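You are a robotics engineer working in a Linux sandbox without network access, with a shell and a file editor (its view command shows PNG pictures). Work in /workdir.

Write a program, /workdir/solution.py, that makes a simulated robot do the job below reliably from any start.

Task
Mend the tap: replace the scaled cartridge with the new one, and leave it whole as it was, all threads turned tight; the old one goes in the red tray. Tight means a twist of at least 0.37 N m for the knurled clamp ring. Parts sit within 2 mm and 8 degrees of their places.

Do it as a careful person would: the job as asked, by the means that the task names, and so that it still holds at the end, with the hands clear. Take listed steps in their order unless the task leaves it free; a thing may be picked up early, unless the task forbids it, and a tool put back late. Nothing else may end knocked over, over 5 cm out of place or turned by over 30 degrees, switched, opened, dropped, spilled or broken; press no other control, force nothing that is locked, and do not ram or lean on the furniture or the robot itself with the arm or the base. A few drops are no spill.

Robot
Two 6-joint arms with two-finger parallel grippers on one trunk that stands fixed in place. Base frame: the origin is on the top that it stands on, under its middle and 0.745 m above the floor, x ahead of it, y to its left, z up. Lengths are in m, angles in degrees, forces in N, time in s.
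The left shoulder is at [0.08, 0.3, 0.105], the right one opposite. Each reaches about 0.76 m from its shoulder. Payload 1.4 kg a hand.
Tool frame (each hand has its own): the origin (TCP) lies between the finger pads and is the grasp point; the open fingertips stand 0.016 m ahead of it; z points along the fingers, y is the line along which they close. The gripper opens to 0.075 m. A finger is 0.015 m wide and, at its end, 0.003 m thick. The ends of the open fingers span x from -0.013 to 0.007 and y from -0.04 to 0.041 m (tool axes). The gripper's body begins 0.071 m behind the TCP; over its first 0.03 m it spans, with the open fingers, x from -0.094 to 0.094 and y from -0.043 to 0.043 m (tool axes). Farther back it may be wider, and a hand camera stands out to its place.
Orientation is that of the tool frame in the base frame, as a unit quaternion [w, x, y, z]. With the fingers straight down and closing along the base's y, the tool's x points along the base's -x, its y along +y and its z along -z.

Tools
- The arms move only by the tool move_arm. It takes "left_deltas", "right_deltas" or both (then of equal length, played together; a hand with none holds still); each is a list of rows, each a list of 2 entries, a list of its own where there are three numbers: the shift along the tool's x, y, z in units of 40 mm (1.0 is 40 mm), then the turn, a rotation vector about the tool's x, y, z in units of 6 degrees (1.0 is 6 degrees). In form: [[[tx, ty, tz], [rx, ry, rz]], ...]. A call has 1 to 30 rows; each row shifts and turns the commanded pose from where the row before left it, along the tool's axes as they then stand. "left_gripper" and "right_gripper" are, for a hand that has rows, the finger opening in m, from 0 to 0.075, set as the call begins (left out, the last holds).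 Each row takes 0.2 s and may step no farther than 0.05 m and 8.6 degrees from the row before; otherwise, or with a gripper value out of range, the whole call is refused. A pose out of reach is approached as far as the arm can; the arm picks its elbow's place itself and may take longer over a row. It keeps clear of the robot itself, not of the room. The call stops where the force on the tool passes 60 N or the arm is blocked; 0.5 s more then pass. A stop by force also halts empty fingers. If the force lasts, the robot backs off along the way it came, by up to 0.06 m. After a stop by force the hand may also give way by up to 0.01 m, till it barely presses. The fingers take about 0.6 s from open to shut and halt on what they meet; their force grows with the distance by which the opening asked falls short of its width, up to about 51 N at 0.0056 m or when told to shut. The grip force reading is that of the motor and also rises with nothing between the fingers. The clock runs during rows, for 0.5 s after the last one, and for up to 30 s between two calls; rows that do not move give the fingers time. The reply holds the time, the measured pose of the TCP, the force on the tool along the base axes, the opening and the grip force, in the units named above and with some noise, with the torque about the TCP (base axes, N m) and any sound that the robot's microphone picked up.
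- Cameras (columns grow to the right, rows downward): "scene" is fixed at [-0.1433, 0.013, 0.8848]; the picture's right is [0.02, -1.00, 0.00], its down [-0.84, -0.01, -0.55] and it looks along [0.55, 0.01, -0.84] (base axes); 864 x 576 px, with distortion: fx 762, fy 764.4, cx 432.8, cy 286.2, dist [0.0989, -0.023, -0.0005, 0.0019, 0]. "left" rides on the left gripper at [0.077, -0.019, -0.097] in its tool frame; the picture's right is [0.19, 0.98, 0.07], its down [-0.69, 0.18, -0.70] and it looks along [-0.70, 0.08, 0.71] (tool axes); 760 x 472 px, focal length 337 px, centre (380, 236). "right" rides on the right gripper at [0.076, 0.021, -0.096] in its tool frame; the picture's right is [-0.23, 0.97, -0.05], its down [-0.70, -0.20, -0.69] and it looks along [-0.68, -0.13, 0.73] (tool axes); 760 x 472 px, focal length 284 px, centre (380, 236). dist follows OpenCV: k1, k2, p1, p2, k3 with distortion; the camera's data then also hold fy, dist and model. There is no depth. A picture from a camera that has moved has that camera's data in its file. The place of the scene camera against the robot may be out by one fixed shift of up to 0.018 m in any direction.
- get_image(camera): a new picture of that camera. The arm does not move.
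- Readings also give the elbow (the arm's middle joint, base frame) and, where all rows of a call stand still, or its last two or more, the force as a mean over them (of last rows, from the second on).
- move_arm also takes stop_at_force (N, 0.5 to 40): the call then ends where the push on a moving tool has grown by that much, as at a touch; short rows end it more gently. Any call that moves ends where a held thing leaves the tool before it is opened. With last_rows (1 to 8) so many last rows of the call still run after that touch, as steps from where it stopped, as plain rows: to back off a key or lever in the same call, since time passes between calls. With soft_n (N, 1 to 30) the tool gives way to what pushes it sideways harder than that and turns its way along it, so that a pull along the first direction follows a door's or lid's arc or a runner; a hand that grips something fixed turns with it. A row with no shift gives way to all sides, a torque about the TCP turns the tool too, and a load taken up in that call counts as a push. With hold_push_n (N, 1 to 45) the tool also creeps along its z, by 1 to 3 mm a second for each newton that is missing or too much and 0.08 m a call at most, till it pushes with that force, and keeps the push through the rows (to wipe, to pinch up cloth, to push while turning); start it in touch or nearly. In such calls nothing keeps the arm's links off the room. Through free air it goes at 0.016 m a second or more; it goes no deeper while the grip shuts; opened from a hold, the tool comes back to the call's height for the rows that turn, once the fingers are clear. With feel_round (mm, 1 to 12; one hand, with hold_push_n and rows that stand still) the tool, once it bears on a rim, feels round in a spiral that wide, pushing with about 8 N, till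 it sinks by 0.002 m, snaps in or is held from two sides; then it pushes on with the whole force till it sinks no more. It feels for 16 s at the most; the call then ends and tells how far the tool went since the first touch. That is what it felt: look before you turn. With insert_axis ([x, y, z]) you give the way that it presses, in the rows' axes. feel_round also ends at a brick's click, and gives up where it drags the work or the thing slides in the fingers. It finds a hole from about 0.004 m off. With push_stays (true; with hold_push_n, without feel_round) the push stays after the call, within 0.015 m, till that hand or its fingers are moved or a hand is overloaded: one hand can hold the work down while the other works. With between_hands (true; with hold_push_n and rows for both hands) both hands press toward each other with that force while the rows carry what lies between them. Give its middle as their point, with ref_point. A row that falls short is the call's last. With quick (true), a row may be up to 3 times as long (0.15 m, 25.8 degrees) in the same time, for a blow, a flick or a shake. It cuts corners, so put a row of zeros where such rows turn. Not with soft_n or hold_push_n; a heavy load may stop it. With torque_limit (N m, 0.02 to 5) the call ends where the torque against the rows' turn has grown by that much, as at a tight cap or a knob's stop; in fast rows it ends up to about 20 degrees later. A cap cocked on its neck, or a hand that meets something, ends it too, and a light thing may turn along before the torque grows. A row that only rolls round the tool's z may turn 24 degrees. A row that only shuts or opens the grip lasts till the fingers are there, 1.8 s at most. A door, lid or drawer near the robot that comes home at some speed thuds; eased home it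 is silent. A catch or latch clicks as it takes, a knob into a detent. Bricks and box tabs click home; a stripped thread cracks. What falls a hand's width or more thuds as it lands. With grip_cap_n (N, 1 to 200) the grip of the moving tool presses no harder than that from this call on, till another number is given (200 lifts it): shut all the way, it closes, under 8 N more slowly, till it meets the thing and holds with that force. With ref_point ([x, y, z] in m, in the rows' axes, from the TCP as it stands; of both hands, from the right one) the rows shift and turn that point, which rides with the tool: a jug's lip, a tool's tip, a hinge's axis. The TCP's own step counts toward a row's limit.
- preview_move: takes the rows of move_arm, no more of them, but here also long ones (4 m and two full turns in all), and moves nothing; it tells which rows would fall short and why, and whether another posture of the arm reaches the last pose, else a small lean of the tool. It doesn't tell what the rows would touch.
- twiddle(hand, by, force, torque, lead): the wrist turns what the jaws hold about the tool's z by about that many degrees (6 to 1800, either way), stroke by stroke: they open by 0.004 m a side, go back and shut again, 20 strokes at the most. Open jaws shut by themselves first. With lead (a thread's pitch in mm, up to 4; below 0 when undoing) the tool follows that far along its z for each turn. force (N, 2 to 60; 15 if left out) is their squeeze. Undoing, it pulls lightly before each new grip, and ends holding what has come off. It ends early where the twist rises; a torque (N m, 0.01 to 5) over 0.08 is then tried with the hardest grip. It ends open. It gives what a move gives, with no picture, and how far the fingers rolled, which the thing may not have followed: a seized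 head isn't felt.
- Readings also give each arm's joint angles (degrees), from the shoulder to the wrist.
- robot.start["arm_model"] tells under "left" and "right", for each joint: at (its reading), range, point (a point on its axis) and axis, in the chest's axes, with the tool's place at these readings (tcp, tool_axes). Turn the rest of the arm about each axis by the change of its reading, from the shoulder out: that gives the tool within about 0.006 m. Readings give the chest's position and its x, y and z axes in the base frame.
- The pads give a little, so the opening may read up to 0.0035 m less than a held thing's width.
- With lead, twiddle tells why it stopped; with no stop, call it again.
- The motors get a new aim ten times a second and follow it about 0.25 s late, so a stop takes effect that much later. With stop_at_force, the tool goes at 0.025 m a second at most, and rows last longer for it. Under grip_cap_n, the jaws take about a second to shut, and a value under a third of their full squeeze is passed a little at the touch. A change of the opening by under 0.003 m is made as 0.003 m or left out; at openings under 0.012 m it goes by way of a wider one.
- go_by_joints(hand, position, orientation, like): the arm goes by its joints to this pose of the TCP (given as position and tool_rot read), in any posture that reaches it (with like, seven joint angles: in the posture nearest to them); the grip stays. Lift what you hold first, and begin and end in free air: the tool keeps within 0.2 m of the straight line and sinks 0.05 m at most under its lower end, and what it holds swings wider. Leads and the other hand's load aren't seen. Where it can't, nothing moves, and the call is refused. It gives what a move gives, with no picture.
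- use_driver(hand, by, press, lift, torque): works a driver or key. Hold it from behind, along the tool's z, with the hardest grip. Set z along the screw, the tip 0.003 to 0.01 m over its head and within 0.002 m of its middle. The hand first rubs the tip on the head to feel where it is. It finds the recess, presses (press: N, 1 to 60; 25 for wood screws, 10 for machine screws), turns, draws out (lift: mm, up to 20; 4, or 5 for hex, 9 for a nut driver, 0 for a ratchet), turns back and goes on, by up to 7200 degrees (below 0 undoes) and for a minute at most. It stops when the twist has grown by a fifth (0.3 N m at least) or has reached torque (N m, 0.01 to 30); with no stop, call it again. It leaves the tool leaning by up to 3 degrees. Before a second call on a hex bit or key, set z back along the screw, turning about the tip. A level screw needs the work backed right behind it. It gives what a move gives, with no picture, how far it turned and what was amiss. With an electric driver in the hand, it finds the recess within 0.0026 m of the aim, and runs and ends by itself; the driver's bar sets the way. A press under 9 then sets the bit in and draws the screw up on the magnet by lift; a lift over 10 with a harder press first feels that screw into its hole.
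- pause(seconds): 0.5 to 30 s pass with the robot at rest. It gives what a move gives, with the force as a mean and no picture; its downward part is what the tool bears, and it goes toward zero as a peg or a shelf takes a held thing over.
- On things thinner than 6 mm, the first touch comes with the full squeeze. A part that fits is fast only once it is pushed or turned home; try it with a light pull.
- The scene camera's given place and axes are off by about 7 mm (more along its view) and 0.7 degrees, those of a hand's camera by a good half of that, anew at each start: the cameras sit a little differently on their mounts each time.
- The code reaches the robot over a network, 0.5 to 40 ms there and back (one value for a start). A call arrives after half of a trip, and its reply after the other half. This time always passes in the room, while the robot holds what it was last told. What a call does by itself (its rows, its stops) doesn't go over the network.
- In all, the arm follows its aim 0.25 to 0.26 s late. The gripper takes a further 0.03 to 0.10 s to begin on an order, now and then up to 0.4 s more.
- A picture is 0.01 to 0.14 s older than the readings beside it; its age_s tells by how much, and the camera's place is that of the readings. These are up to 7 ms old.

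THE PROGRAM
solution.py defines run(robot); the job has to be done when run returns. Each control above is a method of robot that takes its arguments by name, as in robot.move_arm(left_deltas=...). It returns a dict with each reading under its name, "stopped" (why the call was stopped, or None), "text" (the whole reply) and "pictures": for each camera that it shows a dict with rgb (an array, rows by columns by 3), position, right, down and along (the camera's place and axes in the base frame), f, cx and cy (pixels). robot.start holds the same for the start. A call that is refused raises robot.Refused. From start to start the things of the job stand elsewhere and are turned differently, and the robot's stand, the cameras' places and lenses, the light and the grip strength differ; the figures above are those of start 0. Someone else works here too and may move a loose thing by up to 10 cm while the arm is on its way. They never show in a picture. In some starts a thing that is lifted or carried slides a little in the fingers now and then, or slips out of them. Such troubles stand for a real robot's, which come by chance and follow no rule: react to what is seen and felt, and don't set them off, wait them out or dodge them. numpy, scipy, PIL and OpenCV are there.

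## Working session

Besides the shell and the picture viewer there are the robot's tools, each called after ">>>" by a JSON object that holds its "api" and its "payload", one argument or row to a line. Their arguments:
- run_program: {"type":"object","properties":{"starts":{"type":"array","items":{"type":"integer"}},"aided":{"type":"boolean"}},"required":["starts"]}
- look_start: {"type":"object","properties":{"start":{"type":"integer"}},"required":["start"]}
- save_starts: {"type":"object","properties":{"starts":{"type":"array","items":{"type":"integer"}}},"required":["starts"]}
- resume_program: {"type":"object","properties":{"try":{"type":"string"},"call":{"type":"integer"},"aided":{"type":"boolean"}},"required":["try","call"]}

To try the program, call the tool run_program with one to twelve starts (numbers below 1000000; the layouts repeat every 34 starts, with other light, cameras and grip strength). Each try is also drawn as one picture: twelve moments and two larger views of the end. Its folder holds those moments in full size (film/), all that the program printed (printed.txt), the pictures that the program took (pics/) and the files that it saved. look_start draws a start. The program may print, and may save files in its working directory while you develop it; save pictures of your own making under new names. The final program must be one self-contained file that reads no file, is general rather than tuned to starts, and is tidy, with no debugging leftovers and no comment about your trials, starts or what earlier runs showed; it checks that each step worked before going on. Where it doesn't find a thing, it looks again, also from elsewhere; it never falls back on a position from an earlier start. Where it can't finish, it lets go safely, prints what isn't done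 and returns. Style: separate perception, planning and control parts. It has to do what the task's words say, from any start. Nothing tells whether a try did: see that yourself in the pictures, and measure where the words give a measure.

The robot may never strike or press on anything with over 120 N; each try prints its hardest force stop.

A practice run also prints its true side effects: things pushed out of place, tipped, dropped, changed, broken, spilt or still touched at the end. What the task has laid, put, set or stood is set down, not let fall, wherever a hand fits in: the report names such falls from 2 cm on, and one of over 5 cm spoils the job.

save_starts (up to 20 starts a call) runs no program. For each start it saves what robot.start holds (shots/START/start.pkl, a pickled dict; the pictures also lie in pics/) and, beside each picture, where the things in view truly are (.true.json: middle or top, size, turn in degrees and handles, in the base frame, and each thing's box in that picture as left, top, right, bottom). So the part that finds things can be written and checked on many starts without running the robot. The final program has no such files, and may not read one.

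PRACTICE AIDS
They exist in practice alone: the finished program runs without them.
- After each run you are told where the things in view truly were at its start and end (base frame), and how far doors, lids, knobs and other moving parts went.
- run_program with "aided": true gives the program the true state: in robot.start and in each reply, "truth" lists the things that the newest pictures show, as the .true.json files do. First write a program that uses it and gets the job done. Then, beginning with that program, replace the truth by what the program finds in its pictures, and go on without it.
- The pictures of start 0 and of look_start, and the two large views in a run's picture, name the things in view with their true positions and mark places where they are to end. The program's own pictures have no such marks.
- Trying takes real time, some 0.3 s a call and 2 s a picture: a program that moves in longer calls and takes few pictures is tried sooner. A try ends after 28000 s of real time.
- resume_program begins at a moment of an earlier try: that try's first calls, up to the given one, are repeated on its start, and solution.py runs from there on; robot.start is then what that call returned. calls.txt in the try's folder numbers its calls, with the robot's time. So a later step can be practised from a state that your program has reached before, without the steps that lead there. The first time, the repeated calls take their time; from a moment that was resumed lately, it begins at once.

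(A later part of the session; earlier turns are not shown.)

>>> {"api": "run_program", "payload": {
  "starts": [224,225,226,227,232,233,234,235,236,237,238,239]
}}

```text
start 224: the program ran to its end; ended at 582 s after 396 calls; force stops 0; side effects: none; picture: runs/042_start224/film.png
truly, at the start (base frame, m): spare basin mixer middle [0.195, 0.093, 0.051], turned -128.0 degrees; new cartridge middle [0.348, 0.2, 0.029], turned 61.0 degrees; dome cover middle [0.221, 0.073, 0.112], turned -128.0 degrees; mixer lever middle [0.194, 0.094, 0.148], turned -128.0 degrees; lever plug middle [0.221, 0.073, 0.158], turned -128.0 degrees; red tray top [0.153, -0.119, -0.005], turned -101.0 degrees; orange t-shirt middle [0.321, -0.289, 0.013], its own corners (two of the hem, then the upper outer ends) [[0.374, -0.305, -0.006], [0.314, -0.291, -0.007], [0.338, -0.221, -0.008], [0.278, -0.404, -0.007]], the middle of its top edge [0.264, -0.285, -0.007], 22% lying open; grey spares tray middle [0.408, 0.19, -0.003], turned -140.0 degrees; red tray middle [0.153, -0.119, 0.005], turned -101.0 degrees; mixer leaflet middle [0.622, 0.01, 0.124], turned -131.0 degrees
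truly, at the end (base frame, m): spare basin mixer middle [0.195, 0.093, 0.051], turned -128.0 degrees; dome cover middle [0.221, 0.074, 0.112], turned -127.0 degrees; mixer lever middle [0.195, 0.094, 0.148], turned -128.0 degrees; lever plug middle [0.221, 0.074, 0.158], turned -128.0 degrees; scaled cartridge middle [0.138, -0.115, 0.029], turned 175.0 degrees; red tray top [0.153, -0.119, -0.005], turned -101.0 degrees; orange t-shirt middle [0.321, -0.289, 0.013], its own corners (two of the hem, then the upper outer ends) [[0.374, -0.305, -0.006], [0.314, -0.291, -0.007], [0.338, -0.221, -0.008], [0.278, -0.404, -0.007]], the middle of its top edge [0.264, -0.285, -0.007], 22% lying open; grey spares tray middle [0.408, 0.19, -0.003], turned -140.0 degrees; red tray middle [0.153, -0.119, 0.005], turned -101.0 degrees
The tap is mended.

start 225: the program ran to its end; ended at 558 s after 383 calls; force stops 0; side effects: none; picture: runs/042_start225/film.png
truly, at the start (base frame, m): spare basin mixer middle [0.182, 0.027, 0.057], turned -120.0 degrees; new cartridge middle [0.176, 0.214, 0.035], turned 131.0 degrees; dome cover middle [0.21, 0.011, 0.118], turned -120.0 degrees; mixer lever middle [0.181, 0.028, 0.154], turned -120.0 degrees; lever plug middle [0.21, 0.011, 0.164], turned -120.0 degrees; red tray middle [0.33, -0.201, 0.011], turned -89.0 degrees; grey spares tray middle [0.261, 0.25, 0.003], turned -84.0 degrees; orange t-shirt middle [0.53, -0.192, 0.019], its own corners (two of the hem, then the upper outer ends) [[0.581, -0.169, 0.0], [0.526, -0.198, -0.001], [0.498, -0.13, -0.002], [0.573, -0.307, -0.001]], the middle of its top edge [0.485, -0.226, -0.001], 22% lying open; mixer leaflet middle [0.541, 0.133,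 0.13], turned -92.0 degrees
truly, at the end (base frame, m): spare basin mixer middle [0.182, 0.029, 0.057], turned -119.0 degrees; dome cover middle [0.21, 0.014, 0.118], turned -119.0 degrees; mixer lever middle [0.181, 0.03, 0.154], turned -119.0 degrees; lever plug middle [0.21, 0.014, 0.164], turned -119.0 degrees; grey spares tray middle [0.261, 0.25, 0.003], turned -84.0 degrees; red tray middle [0.33, -0.201, 0.011], turned -89.0 degrees; orange t-shirt middle [0.53, -0.192, 0.019], its own corners (two of the hem, then the upper outer ends) [[0.581, -0.169, 0.0], [0.526, -0.198, -0.001], [0.498, -0.13, -0.002], [0.573, -0.307, -0.001]], the middle of its top edge [0.485, -0.226, -0.001], 22% lying open; mixer leaflet middle [0.541, 0.133, 0.13], turned -92.0 degrees
The tap is mended.

start 226: the program ran to its end; ended at 587 s after 392 calls; force stops 0; side effects: none; picture: runs/042_start226/film.png
truly, at the start (base frame, m): spare basin mixer middle [0.272, 0.201, 0.06], turned -89.0 degrees; dome cover middle [0.304, 0.202, 0.12], turned -89.0 degrees; mixer lever middle [0.271, 0.201, 0.157], turned -89.0 degrees; lever plug middle [0.304, 0.202, 0.167], turned -89.0 degrees; red tray top [0.298, 0.016, 0.004], turned -90.0 degrees; mixer leaflet middle [0.559, 0.358, 0.132], turned -92.0 degrees; grey spares tray middle [0.304, 0.427, 0.006], turned -108.0 degrees; orange t-shirt middle [0.518, -0.027, 0.022], its own corners (two of the hem, then the upper outer ends) [[0.57, -0.006, 0.003], [0.514, -0.033, 0.001], [0.489, 0.036, 0.001], [0.557, -0.144, 0.001]], the middle of its top edge [0.471, -0.06, 0.002], 22% lying open; red tray middle [0.298, 0.016, 0.014], turned -90.0 degrees
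truly, at the end (base frame, m): spare basin mixer middle [0.272, 0.201, 0.06], turned -88.0 degrees; dome cover middle [0.304, 0.202, 0.12], turned -88.0 degrees; mixer lever middle [0.271, 0.201, 0.157], turned -89.0 degrees; lever plug middle [0.304, 0.202, 0.167], turned -89.0 degrees; scaled cartridge middle [0.293, 0.008, 0.038], turned -139.0 degrees; red tray top [0.298, 0.016, 0.004], turned -90.0 degrees; grey spares tray middle [0.304, 0.427, 0.006], turned -108.0 degrees; mixer leaflet middle [0.627, 0.37, 0.132], turned -79.0 degrees; red tray middle [0.298, 0.016, 0.014], turned -90.0 degrees; orange t-shirt middle [0.518, -0.027, 0.022], its own corners (two of the hem, then the upper outer ends) [[0.57, -0.006, 0.003], [0.514, -0.033, 0.001], [0.489, 0.036, 0.001], [0.557, -0.144, 0.001]], the middle of its top edge [0.471, -0.06, 0.002], 22% lying open
The tap is mended.

start 227: the program ran to its end; ended at 507 s after 345 calls; force stops 0; side effects: none; picture: runs/042_start227/film.png
truly, at the start (base frame, m): spare basin mixer middle [0.246, 0.108, 0.052], turned -92.0 degrees; new cartridge middle [0.381, 0.271, 0.03], turned -11.0 degrees; dome cover middle [0.278, 0.106, 0.113], turned -92.0 degrees; mixer lever middle [0.245, 0.108, 0.149], turned -92.0 degrees; lever plug middle [0.278, 0.106, 0.159], turned -92.0 degrees; red tray top [0.171, -0.111, -0.004], turned -123.0 degrees; orange t-shirt middle [0.38, -0.238, 0.014], its own corners (two of the hem, then the upper outer ends) [[0.434, -0.251, -0.005], [0.373, -0.24, -0.006], [0.393, -0.17, -0.007], [0.343, -0.355, -0.006]], the middle of its top edge [0.323, -0.237, -0.006], 22% lying open; grey spares tray middle [0.461, 0.243, -0.002], turned -130.0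 degrees; red tray middle [0.171, -0.111, 0.006], turned -123.0 degrees; mixer leaflet middle [0.666, 0.086, 0.125], turned -131.0 degrees
truly, at the end (base frame, m): spare basin mixer middle [0.246, 0.109, 0.052], turned -92.0 degrees; dome cover middle [0.278, 0.108, 0.113], turned -92.0 degrees; mixer lever middle [0.245, 0.108, 0.149], turned -91.0 degrees; lever plug middle [0.278, 0.108, 0.159], turned -91.0 degrees; scaled cartridge middle [0.173, -0.107, 0.03], turned -159.0 degrees; red tray top [0.171, -0.111, -0.004], turned -123.0 degrees; orange t-shirt middle [0.38, -0.238, 0.014], its own corners (two of the hem, then the upper outer ends) [[0.434, -0.251, -0.005], [0.373, -0.24, -0.006], [0.393, -0.17, -0.007], [0.343, -0.355, -0.006]], the middle of its top edge [0.323, -0.237, -0.006], 22% lying open; grey spares tray middle [0.461, 0.243, -0.002], turned -130.0 degrees; red tray middle [0.171, -0.111, 0.006], turned -123.0 degrees
The tap is mended.

start 232: the program ran to its end; ended at 670 s after 459 calls; force stops 0; side effects: none; picture: runs/042_start232/film.png
truly, at the start (base frame, m): spare basin mixer middle [0.341, 0.189, 0.055], turned -89.0 degrees; new cartridge middle [0.212, 0.371, 0.033], turned 128.0 degrees; dome cover middle [0.373, 0.189, 0.116], turned -89.0 degrees; mixer lever middle [0.34, 0.189, 0.152], turned -89.0 degrees; lever plug middle [0.373, 0.189, 0.162], turned -89.0 degrees; red tray top [0.297, -0.008, -0.001], turned -103.0 degrees; mixer leaflet middle [0.555, 0.331, 0.128], turned -91.0 degrees; grey spares tray middle [0.306, 0.416, 0.001], turned -86.0 degrees; red tray middle [0.297, -0.008, 0.009], turned -103.0 degrees; orange t-shirt middle [0.558, 0.0, 0.017], its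 own corners (two of the hem, then the upper outer ends) [[0.609, 0.023, -0.002], [0.554, -0.005, -0.003], [0.526, 0.062, -0.004], [0.601, -0.115, -0.003]], the middle of its top edge [0.513, -0.034, -0.003], 22% lying open
truly, at the end (base frame, m): spare basin mixer middle [0.341, 0.189, 0.055], turned -89.0 degrees; dome cover middle [0.373, 0.19, 0.116], turned -92.0 degrees; mixer lever middle [0.34, 0.19, 0.152], turned -90.0 degrees; lever plug middle [0.373, 0.19, 0.162], turned -90.0 degrees; scaled cartridge middle [0.295, -0.005, 0.033], turned -140.0 degrees; red tray top [0.297, -0.008, -0.001], turned -103.0 degrees; grey spares tray middle [0.306, 0.416, 0.001], turned -86.0 degrees; mixer leaflet middle [0.555, 0.331, 0.128], turned -91.0 degrees; red tray middle [0.297, -0.008, 0.009], turned -103.0 degrees
Trouble: the dome does not sit in its place
The tap is mended.

start 233: the program ran to its end; ended at 638 s after 419 calls; force stops 0; side effects: none; picture: runs/042_start233/film.png
truly, at the start (base frame, m): spare basin mixer middle [0.211, 0.101, 0.057], turned -94.0 degrees; new cartridge middle [0.25, 0.238, 0.035], turned 133.0 degrees; dome cover middle [0.243, 0.099, 0.117], turned -94.0 degrees; mixer lever middle [0.21, 0.101, 0.154], turned -94.0 degrees; lever plug middle [0.243, 0.099, 0.163], turned -94.0 degrees; red tray top [0.354, -0.122, 0.001], turned -84.0 degrees; grey spares tray middle [0.311, 0.295, 0.003], turned -85.0 degrees; mixer leaflet middle [0.544, 0.307, 0.129], turned -86.0 degrees; red tray middle [0.354, -0.122, 0.011], turned -84.0 degrees; orange t-shirt middle [0.572, -0.092, 0.018], its own corners (two of the hem, then the upper outer ends) [[0.62, -0.064, 0.0], [0.569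, -0.098, -0.002], [0.535, -0.033, -0.002], [0.625, -0.203, -0.002]], the middle of its top edge [0.53, -0.13, -0.002], 22% lying open
truly, at the end (base frame, m): spare basin mixer middle [0.211, 0.101, 0.057], turned -93.0 degrees; dome cover middle [0.243, 0.1, 0.117], turned -93.0 degrees; mixer lever middle [0.21, 0.101, 0.154], turned -93.0 degrees; lever plug middle [0.243, 0.1, 0.163], turned -93.0 degrees; grey spares tray middle [0.311, 0.295, 0.003], turned -85.0 degrees; mixer leaflet middle [0.544, 0.307, 0.129], turned -86.0 degrees; red tray middle [0.354, -0.122, 0.011], turned -84.0 degrees; orange t-shirt middle [0.572, -0.092, 0.018], its own corners (two of the hem, then the upper outer ends) [[0.62, -0.064, 0.0], [0.569, -0.098, -0.002], [0.535, -0.033, -0.002], [0.625, -0.203, -0.002]], the middle of its top edge [0.53, -0.13, -0.002], 22% lying open
Trouble: the clamp ring slipped out of the fingers
The tap is mended.

start 234: the program ran to its end; ended at 575 s after 398 calls; force stops 0; side effects: none; picture: runs/042_start234/film.png
truly, at the start (base frame, m): spare basin mixer middle [0.305, 0.122, 0.058], turned -70.0 degrees; new cartridge middle [0.29, 0.333, 0.036], turned -12.0 degrees; dome cover middle [0.335, 0.133, 0.118], turned -70.0 degrees; mixer lever middle [0.304, 0.122, 0.155], turned -70.0 degrees; lever plug middle [0.335, 0.133, 0.164], turned -70.0 degrees; red tray top [0.328, -0.068, 0.002], turned -99.0 degrees; grey spares tray middle [0.358, 0.386, 0.004], turned -95.0 degrees; mixer leaflet middle [0.595, 0.252, 0.13], turned -96.0 degrees; red tray middle [0.328, -0.068, 0.012], turned -99.0 degrees; orange t-shirt middle [0.546, -0.083, 0.019], its own corners (two of the hem, then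 the upper outer ends) [[0.598, -0.064, 0.001], [0.541, -0.089, -0.001], [0.518, -0.019, -0.001], [0.579, -0.201, -0.001]], the middle of its top edge [0.497, -0.114, -0.001], 22% lying open
truly, at the end (base frame, m): spare basin mixer middle [0.305, 0.122, 0.058], turned -70.0 degrees; dome cover middle [0.335, 0.133, 0.118], turned -69.0 degrees; mixer lever middle [0.304, 0.121, 0.155], turned -69.0 degrees; lever plug middle [0.335, 0.133, 0.164], turned -69.0 degrees; scaled cartridge middle [0.326, -0.067, 0.036], turned -59.0 degrees; grey spares tray middle [0.358, 0.386, 0.004], turned -95.0 degrees; mixer leaflet middle [0.595, 0.252, 0.13], turned -96.0 degrees; red tray middle [0.328, -0.068, 0.012], turned -99.0 degrees; orange t-shirt middle [0.546, -0.083, 0.019], its own corners (two of the hem, then the upper outer ends) [[0.598, -0.064, 0.001], [0.541, -0.089, -0.001], [0.518, -0.019, -0.001], [0.579, -0.201, -0.001]], the middle of its top edge [0.497, -0.114, -0.001], 22% lying open
The tap is mended.

start 235: the program ran to its end; ended at 548 s after 359 calls; force stops 0; side effects: none; picture: runs/042_start235/film.png
truly, at the start (base frame, m): spare basin mixer middle [0.341, 0.164, 0.056], turned -104.0 degrees; new cartridge middle [0.254, 0.343, 0.034], turned 41.0 degrees; dome cover middle [0.372, 0.156, 0.117], turned -104.0 degrees; mixer lever middle [0.34, 0.164, 0.153], turned -104.0 degrees; lever plug middle [0.372, 0.156, 0.163], turned -104.0 degrees; red tray top [0.341, -0.07, 0.0], turned -80.0 degrees; grey spares tray middle [0.331, 0.378, 0.002], turned -97.0 degrees; mixer leaflet middle [0.589, 0.33, 0.129], turned -89.0 degrees; red tray middle [0.341, -0.07, 0.01], turned -80.0 degrees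; orange t-shirt middle [0.575, -0.048, 0.018], its own corners (two of the hem, then the upper outer ends) [[0.624, -0.023, -0.001], [0.571, -0.054, -0.002], [0.54, 0.012, -0.003], [0.624, -0.161, -0.002]], the middle of its top edge [0.531, -0.086, -0.002], 22% lying open
truly, at the end (base frame, m): spare basin mixer middle [0.341, 0.164, 0.056], turned -104.0 degrees; dome cover middle [0.372, 0.156, 0.117], turned -105.0 degrees; mixer lever middle [0.34, 0.164, 0.153], turned -104.0 degrees; lever plug middle [0.372, 0.156, 0.163], turned -104.0 degrees; scaled cartridge middle [0.339, -0.066, 0.034], turned -141.0 degrees; red tray top [0.341, -0.07, 0.0], turned -80.0 degrees; grey spares tray middle [0.331, 0.378, 0.002], turned -97.0 degrees; mixer leaflet middle [0.589, 0.33, 0.129], turned -89.0 degrees; red tray middle [0.341, -0.07, 0.01], turned -80.0 degrees
The tap is mended.

start 236: the program ran to its end; ended at 545 s after 373 calls; force stops 0; side effects: none; picture: runs/042_start236/film.png
truly, at the start (base frame, m): spare basin mixer middle [0.303, 0.16, 0.055], turned -93.0 degrees; new cartridge middle [0.18, 0.344, 0.033], turned 70.0 degrees; dome cover middle [0.335, 0.158, 0.116], turned -93.0 degrees; mixer lever middle [0.301, 0.16, 0.152], turned -93.0 degrees; lever plug middle [0.335, 0.158, 0.162], turned -93.0 degrees; red tray top [0.324, -0.048, -0.001], turned -99.0 degrees; mixer leaflet middle [0.533, 0.343, 0.128], turned -90.0 degrees; grey spares tray middle [0.279, 0.37, 0.001], turned -97.0 degrees; orange t-shirt middle [0.517, -0.064, 0.017], its own corners (two of the hem, then the upper outer ends) [[0.568, -0.042, -0.002], [0.513, -0.07, -0.003], [0.486, -0.002, -0.004], [0.559, -0.18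, -0.003]], the middle of its top edge [0.471, -0.099, -0.003], 22% lying open; red tray middle [0.324, -0.048, 0.009], turned -99.0 degrees
truly, at the end (base frame, m): spare basin mixer middle [0.303, 0.16, 0.055], turned -93.0 degrees; dome cover middle [0.335, 0.158, 0.116], turned -94.0 degrees; mixer lever middle [0.301, 0.16, 0.152], turned -93.0 degrees; lever plug middle [0.335, 0.158, 0.162], turned -93.0 degrees; scaled cartridge middle [0.323, -0.046, 0.033], turned -141.0 degrees; red tray top [0.324, -0.048, -0.001], turned -99.0 degrees; grey spares tray middle [0.279, 0.37, 0.001], turned -97.0 degrees; mixer leaflet middle [0.533, 0.343, 0.128], turned -90.0 degrees; red tray middle [0.324, -0.048, 0.009], turned -99.0 degrees; orange t-shirt middle [0.517, -0.064, 0.017], its own corners (two of the hem, then the upper outer ends) [[0.568, -0.042, -0.002], [0.513, -0.07, -0.003], [0.486, -0.002, -0.004], [0.559, -0.18, -0.003]], the middle of its top edge [0.471, -0.099, -0.003], 22% lying open
The tap is mended.

start 237: the program ran to its end; ended at 761 s after 405 calls; force stops 0; side effects: none; picture: runs/042_start237/film.png
truly, at the start (base frame, m): spare basin mixer middle [0.258, 0.122, 0.056], turned -95.0 degrees; new cartridge middle [0.406, 0.259, 0.034], turned -29.0 degrees; dome cover middle [0.29, 0.119, 0.116], turned -95.0 degrees; mixer lever middle [0.257, 0.122, 0.153], turned -95.0 degrees; lever plug middle [0.29, 0.119, 0.163], turned -95.0 degrees; red tray top [0.224, -0.128, 0.0], turned -129.0 degrees; orange t-shirt middle [0.381, -0.247, 0.018], its own corners (two of the hem, then the upper outer ends) [[0.434, -0.261, -0.001], [0.374, -0.249, -0.003], [0.395, -0.179, -0.003], [0.34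, -0.363, -0.003]], the middle of its top edge [0.323, -0.245, -0.002], 22% lying open; grey spares tray middle [0.48, 0.276, 0.002], turned -109.0 degrees; red tray middle [0.224, -0.128, 0.01], turned -129.0 degrees; mixer leaflet middle [0.629, 0.038, 0.128], turned -130.0 degrees
truly, at the end (base frame, m): spare basin mixer middle [0.259, 0.123, 0.056], turned -94.0 degrees; new cartridge middle [0.289, 0.121, 0.116], turned -93.0 degrees; knurled clamp ring middle [0.291, 0.121, 0.114], turned 7.0 degrees; dome cover middle [0.291, 0.121, 0.116], turned -95.0 degrees; mixer lever middle [0.121, 0.253, 0.011], turned 99.0 degrees; lever plug middle [0.136, 0.221, 0.015], turned 99.0 degrees; scaled cartridge middle [0.224, -0.125, 0.034], turned -160.0 degrees; red tray top [0.224, -0.128, 0.0], turned -129.0 degrees; orange t-shirt middle [0.381, -0.247, 0.018], its own corners (two of the hem, then the upper outer ends) [[0.434, -0.261, -0.001], [0.374, -0.249, -0.003], [0.395, -0.179, -0.003], [0.34, -0.363, -0.003]], the middle of its top edge [0.323, -0.245, -0.002], 22% lying open; grey spares tray middle [0.48, 0.276, 0.002], turned -109.0 degrees; red tray middle [0.224, -0.128, 0.01], turned -129.0 degrees
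Trouble: the lever slipped out of the fingers
Trouble: a pose was out of reach
Trouble: a pose was out of reach
Trouble: a pose was out of reach
Trouble: a pose was out of reach
Trouble: a pose was out of reach
Trouble: a pose was out of reach
Trouble: a pose was out of reach
Trouble: a pose was out of reach
Stopped: a pose was out of reach
Not done: put on the lever; check that the old cartridge is still in the red tray

start 238: the program ran to its end; ended at 721 s after 469 calls; force stops 0; side effects: none; picture: runs/042_start238/film.png
truly, at the start (base frame, m): spare basin mixer middle [0.307, 0.074, 0.055], turned -125.0 degrees; new cartridge middle [0.359, 0.284, 0.033], turned -17.0 degrees; dome cover middle [0.333, 0.056, 0.115], turned -125.0 degrees; mixer lever middle [0.306, 0.075, 0.152], turned -125.0 degrees; lever plug middle [0.333, 0.056, 0.162], turned -125.0 degrees; red tray top [0.148, -0.054, -0.001], turned -131.0 degrees; grey spares tray middle [0.431, 0.299, 0.001], turned -123.0 degrees; orange t-shirt middle [0.337, -0.19, 0.017], its own corners (two of the hem, then the upper outer ends) [[0.39, -0.205, -0.002], [0.33, -0.192, -0.004], [0.352, -0.121, -0.004], [0.296, -0.306, -0.004]], the middle of its top edge [0.279, -0.187, -0.003], 22% lying open; mixer leaflet middle [0.59, 0.073, 0.127], turned -128.0 degrees; red tray middle [0.148, -0.054, 0.009], turned -131.0 degrees
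truly, at the end (base frame, m): spare basin mixer middle [0.308, 0.077, 0.055], turned -125.0 degrees; dome cover middle [0.334, 0.058, 0.115], turned -121.0 degrees; mixer lever middle [0.307, 0.077, 0.152], turned -125.0 degrees; lever plug middle [0.334, 0.058, 0.162], turned -125.0 degrees; scaled cartridge middle [0.161, -0.048, 0.033], turned 179.0 degrees; red tray top [0.148, -0.054, -0.001], turned -131.0 degrees; grey spares tray middle [0.431, 0.299, 0.001], turned -123.0 degrees; orange t-shirt middle [0.337, -0.19, 0.017], its own corners (two of the hem, then the upper outer ends) [[0.39, -0.205, -0.002], [0.33, -0.192, -0.004], [0.352, -0.121, -0.004], [0.296, -0.306, -0.004]], the middle of its top edge [0.279, -0.187, -0.003], 22% lying open; mixer leaflet middle [0.59, 0.073, 0.127], turned -128.0 degrees; red tray middle [0.148, -0.054, 0.009], turned -131.0 degrees
Trouble: the new cartridge does not sit in its place
Trouble: the clamp ring is not where it was
The tap is mended.

start 239: the program ran to its end; ended at 569 s after 369 calls; force stops 0; side effects: none; picture: runs/042_start239/film.png
truly, at the start (base frame, m): spare basin mixer middle [0.229, 0.077, 0.053], turned -103.0 degrees; new cartridge middle [0.17, 0.27, 0.031], turned 84.0 degrees; dome cover middle [0.26, 0.07, 0.113], turned -103.0 degrees; mixer lever middle [0.228, 0.078, 0.15], turned -103.0 degrees; lever plug middle [0.26, 0.07, 0.16], turned -103.0 degrees; red tray top [0.276, -0.106, -0.003], turned -90.0 degrees; mixer leaflet middle [0.527, 0.263, 0.125], turned -92.0 degrees; grey spares tray middle [0.267, 0.294, -0.001], turned -94.0 degrees; orange t-shirt middle [0.524, -0.137, 0.015], its own corners (two of the hem, then the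 upper outer ends) [[0.573, -0.112, -0.004], [0.52, -0.143, -0.006], [0.489, -0.077, -0.006], [0.572, -0.25, -0.006]], the middle of its top edge [0.48, -0.174, -0.005], 22% lying open; red tray middle [0.276, -0.106, 0.007], turned -90.0 degrees
truly, at the end (base frame, m): spare basin mixer middle [0.229, 0.078, 0.053], turned -99.0 degrees; dome cover middle [0.26, 0.073, 0.113], turned -99.0 degrees; mixer lever middle [0.227, 0.077, 0.15], turned -98.0 degrees; lever plug middle [0.26, 0.073, 0.16], turned -98.0 degrees; scaled cartridge middle [0.264, -0.123, 0.031], turned -160.0 degrees; grey spares tray middle [0.267, 0.294, -0.001], turned -94.0 degrees; mixer leaflet middle [0.527, 0.263, 0.125], turned -92.0 degrees; red tray middle [0.276, -0.106, 0.007], turned -90.0 degrees; orange t-shirt middle [0.524, -0.137, 0.015], its own corners (two of the hem, then the upper outer ends) [[0.573, -0.112, -0.004], [0.52, -0.143, -0.006], [0.489, -0.077, -0.006], [0.572, -0.25, -0.006]], the middle of its top edge [0.48, -0.174, -0.005], 22% lying open
Trouble: a pose was out of reach
The tap is mended.
```

```bash
cd /workdir && md5sum solution.py && ls runs | tail -20 && cat runs/042_start237/printed.txt && tail -60 runs/042_start237/calls.txt | cut -c1-220
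```

```text
b08509a36507d553735160d6cee0130e  solution.py
039_start114
039_start115
039_start118
039_start119
039_start120
039_start121
040_start119
041_start104
042_start224
042_start225
042_start226
042_start227
042_start232
042_start233
042_start234
042_start235
042_start236
042_start237
042_start238
042_start239
Trouble: the lever slipped out of the fingers
Trouble: a pose was out of reach
Trouble: a pose was out of reach
Trouble: a pose was out of reach
Trouble: a pose was out of reach
Trouble: a pose was out of reach
Trouble: a pose was out of reach
Trouble: a pose was out of reach
Trouble: a pose was out of reach
Stopped: a pose was out of reach
Not done: put on the lever; check that the old cartridge is still in the red tray
346 618.7 s move_arm
347 621.9 s move_arm
348 624.0 s move_arm
349 630.6 s move_arm
350 630.6 s get_image
351 631.7 s move_arm
352 632.6 s move_arm
353 633.3 s go_by_joints
354 634.1 s go_by_joints
355 635.2 s move_arm
356 641.2 s move_arm
357 648.5 s move_arm
358 648.5 s get_image
359 649.7 s move_arm
360 650.5 s go_by_joints
361 651.2 s go_by_joints
362 652.3 s move_arm
363 658.9 s move_arm
364 665.8 s move_arm
365 665.8 s get_image
366 666.8 s move_arm
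367 667.7 s move_arm
368 668.5 s go_by_joints
369 669.2 s go_by_joints
370 670.3 s move_arm
371 676.3 s move_arm
372 683.6 s move_arm
373 683.6 s get_image
374 684.8 s move_arm
375 685.5 s go_by_joints
376 686.3 s go_by_joints
377 687.5 s move_arm
378 694.1 s move_arm
379 700.8 s move_arm
380 700.8 s get_image
381 702.0 s move_arm
382 702.7 s go_by_joints
383 703.5 s go_by_joints
384 704.6 s move_arm
385 710.5 s move_arm
386 717.9 s move_arm
387 717.9 s get_image
388 719.1 s move_arm
389 719.8 s go_by_joints
390 720.6 s go_by_joints
391 721.7 s move_arm
392 728.3 s move_arm
393 735.6 s move_arm
394 735.7 s get_image
395 736.9 s move_arm
396 737.6 s go_by_joints
397 738.3 s go_by_joints
398 739.5 s move_arm
399 746.1 s move_arm
400 752.7 s move_arm
401 752.8 s get_image
402 753.9 s move_arm
403 754.7 s go_by_joints
404 755.4 s go_by_joints
405 761.1 s move_arm
```

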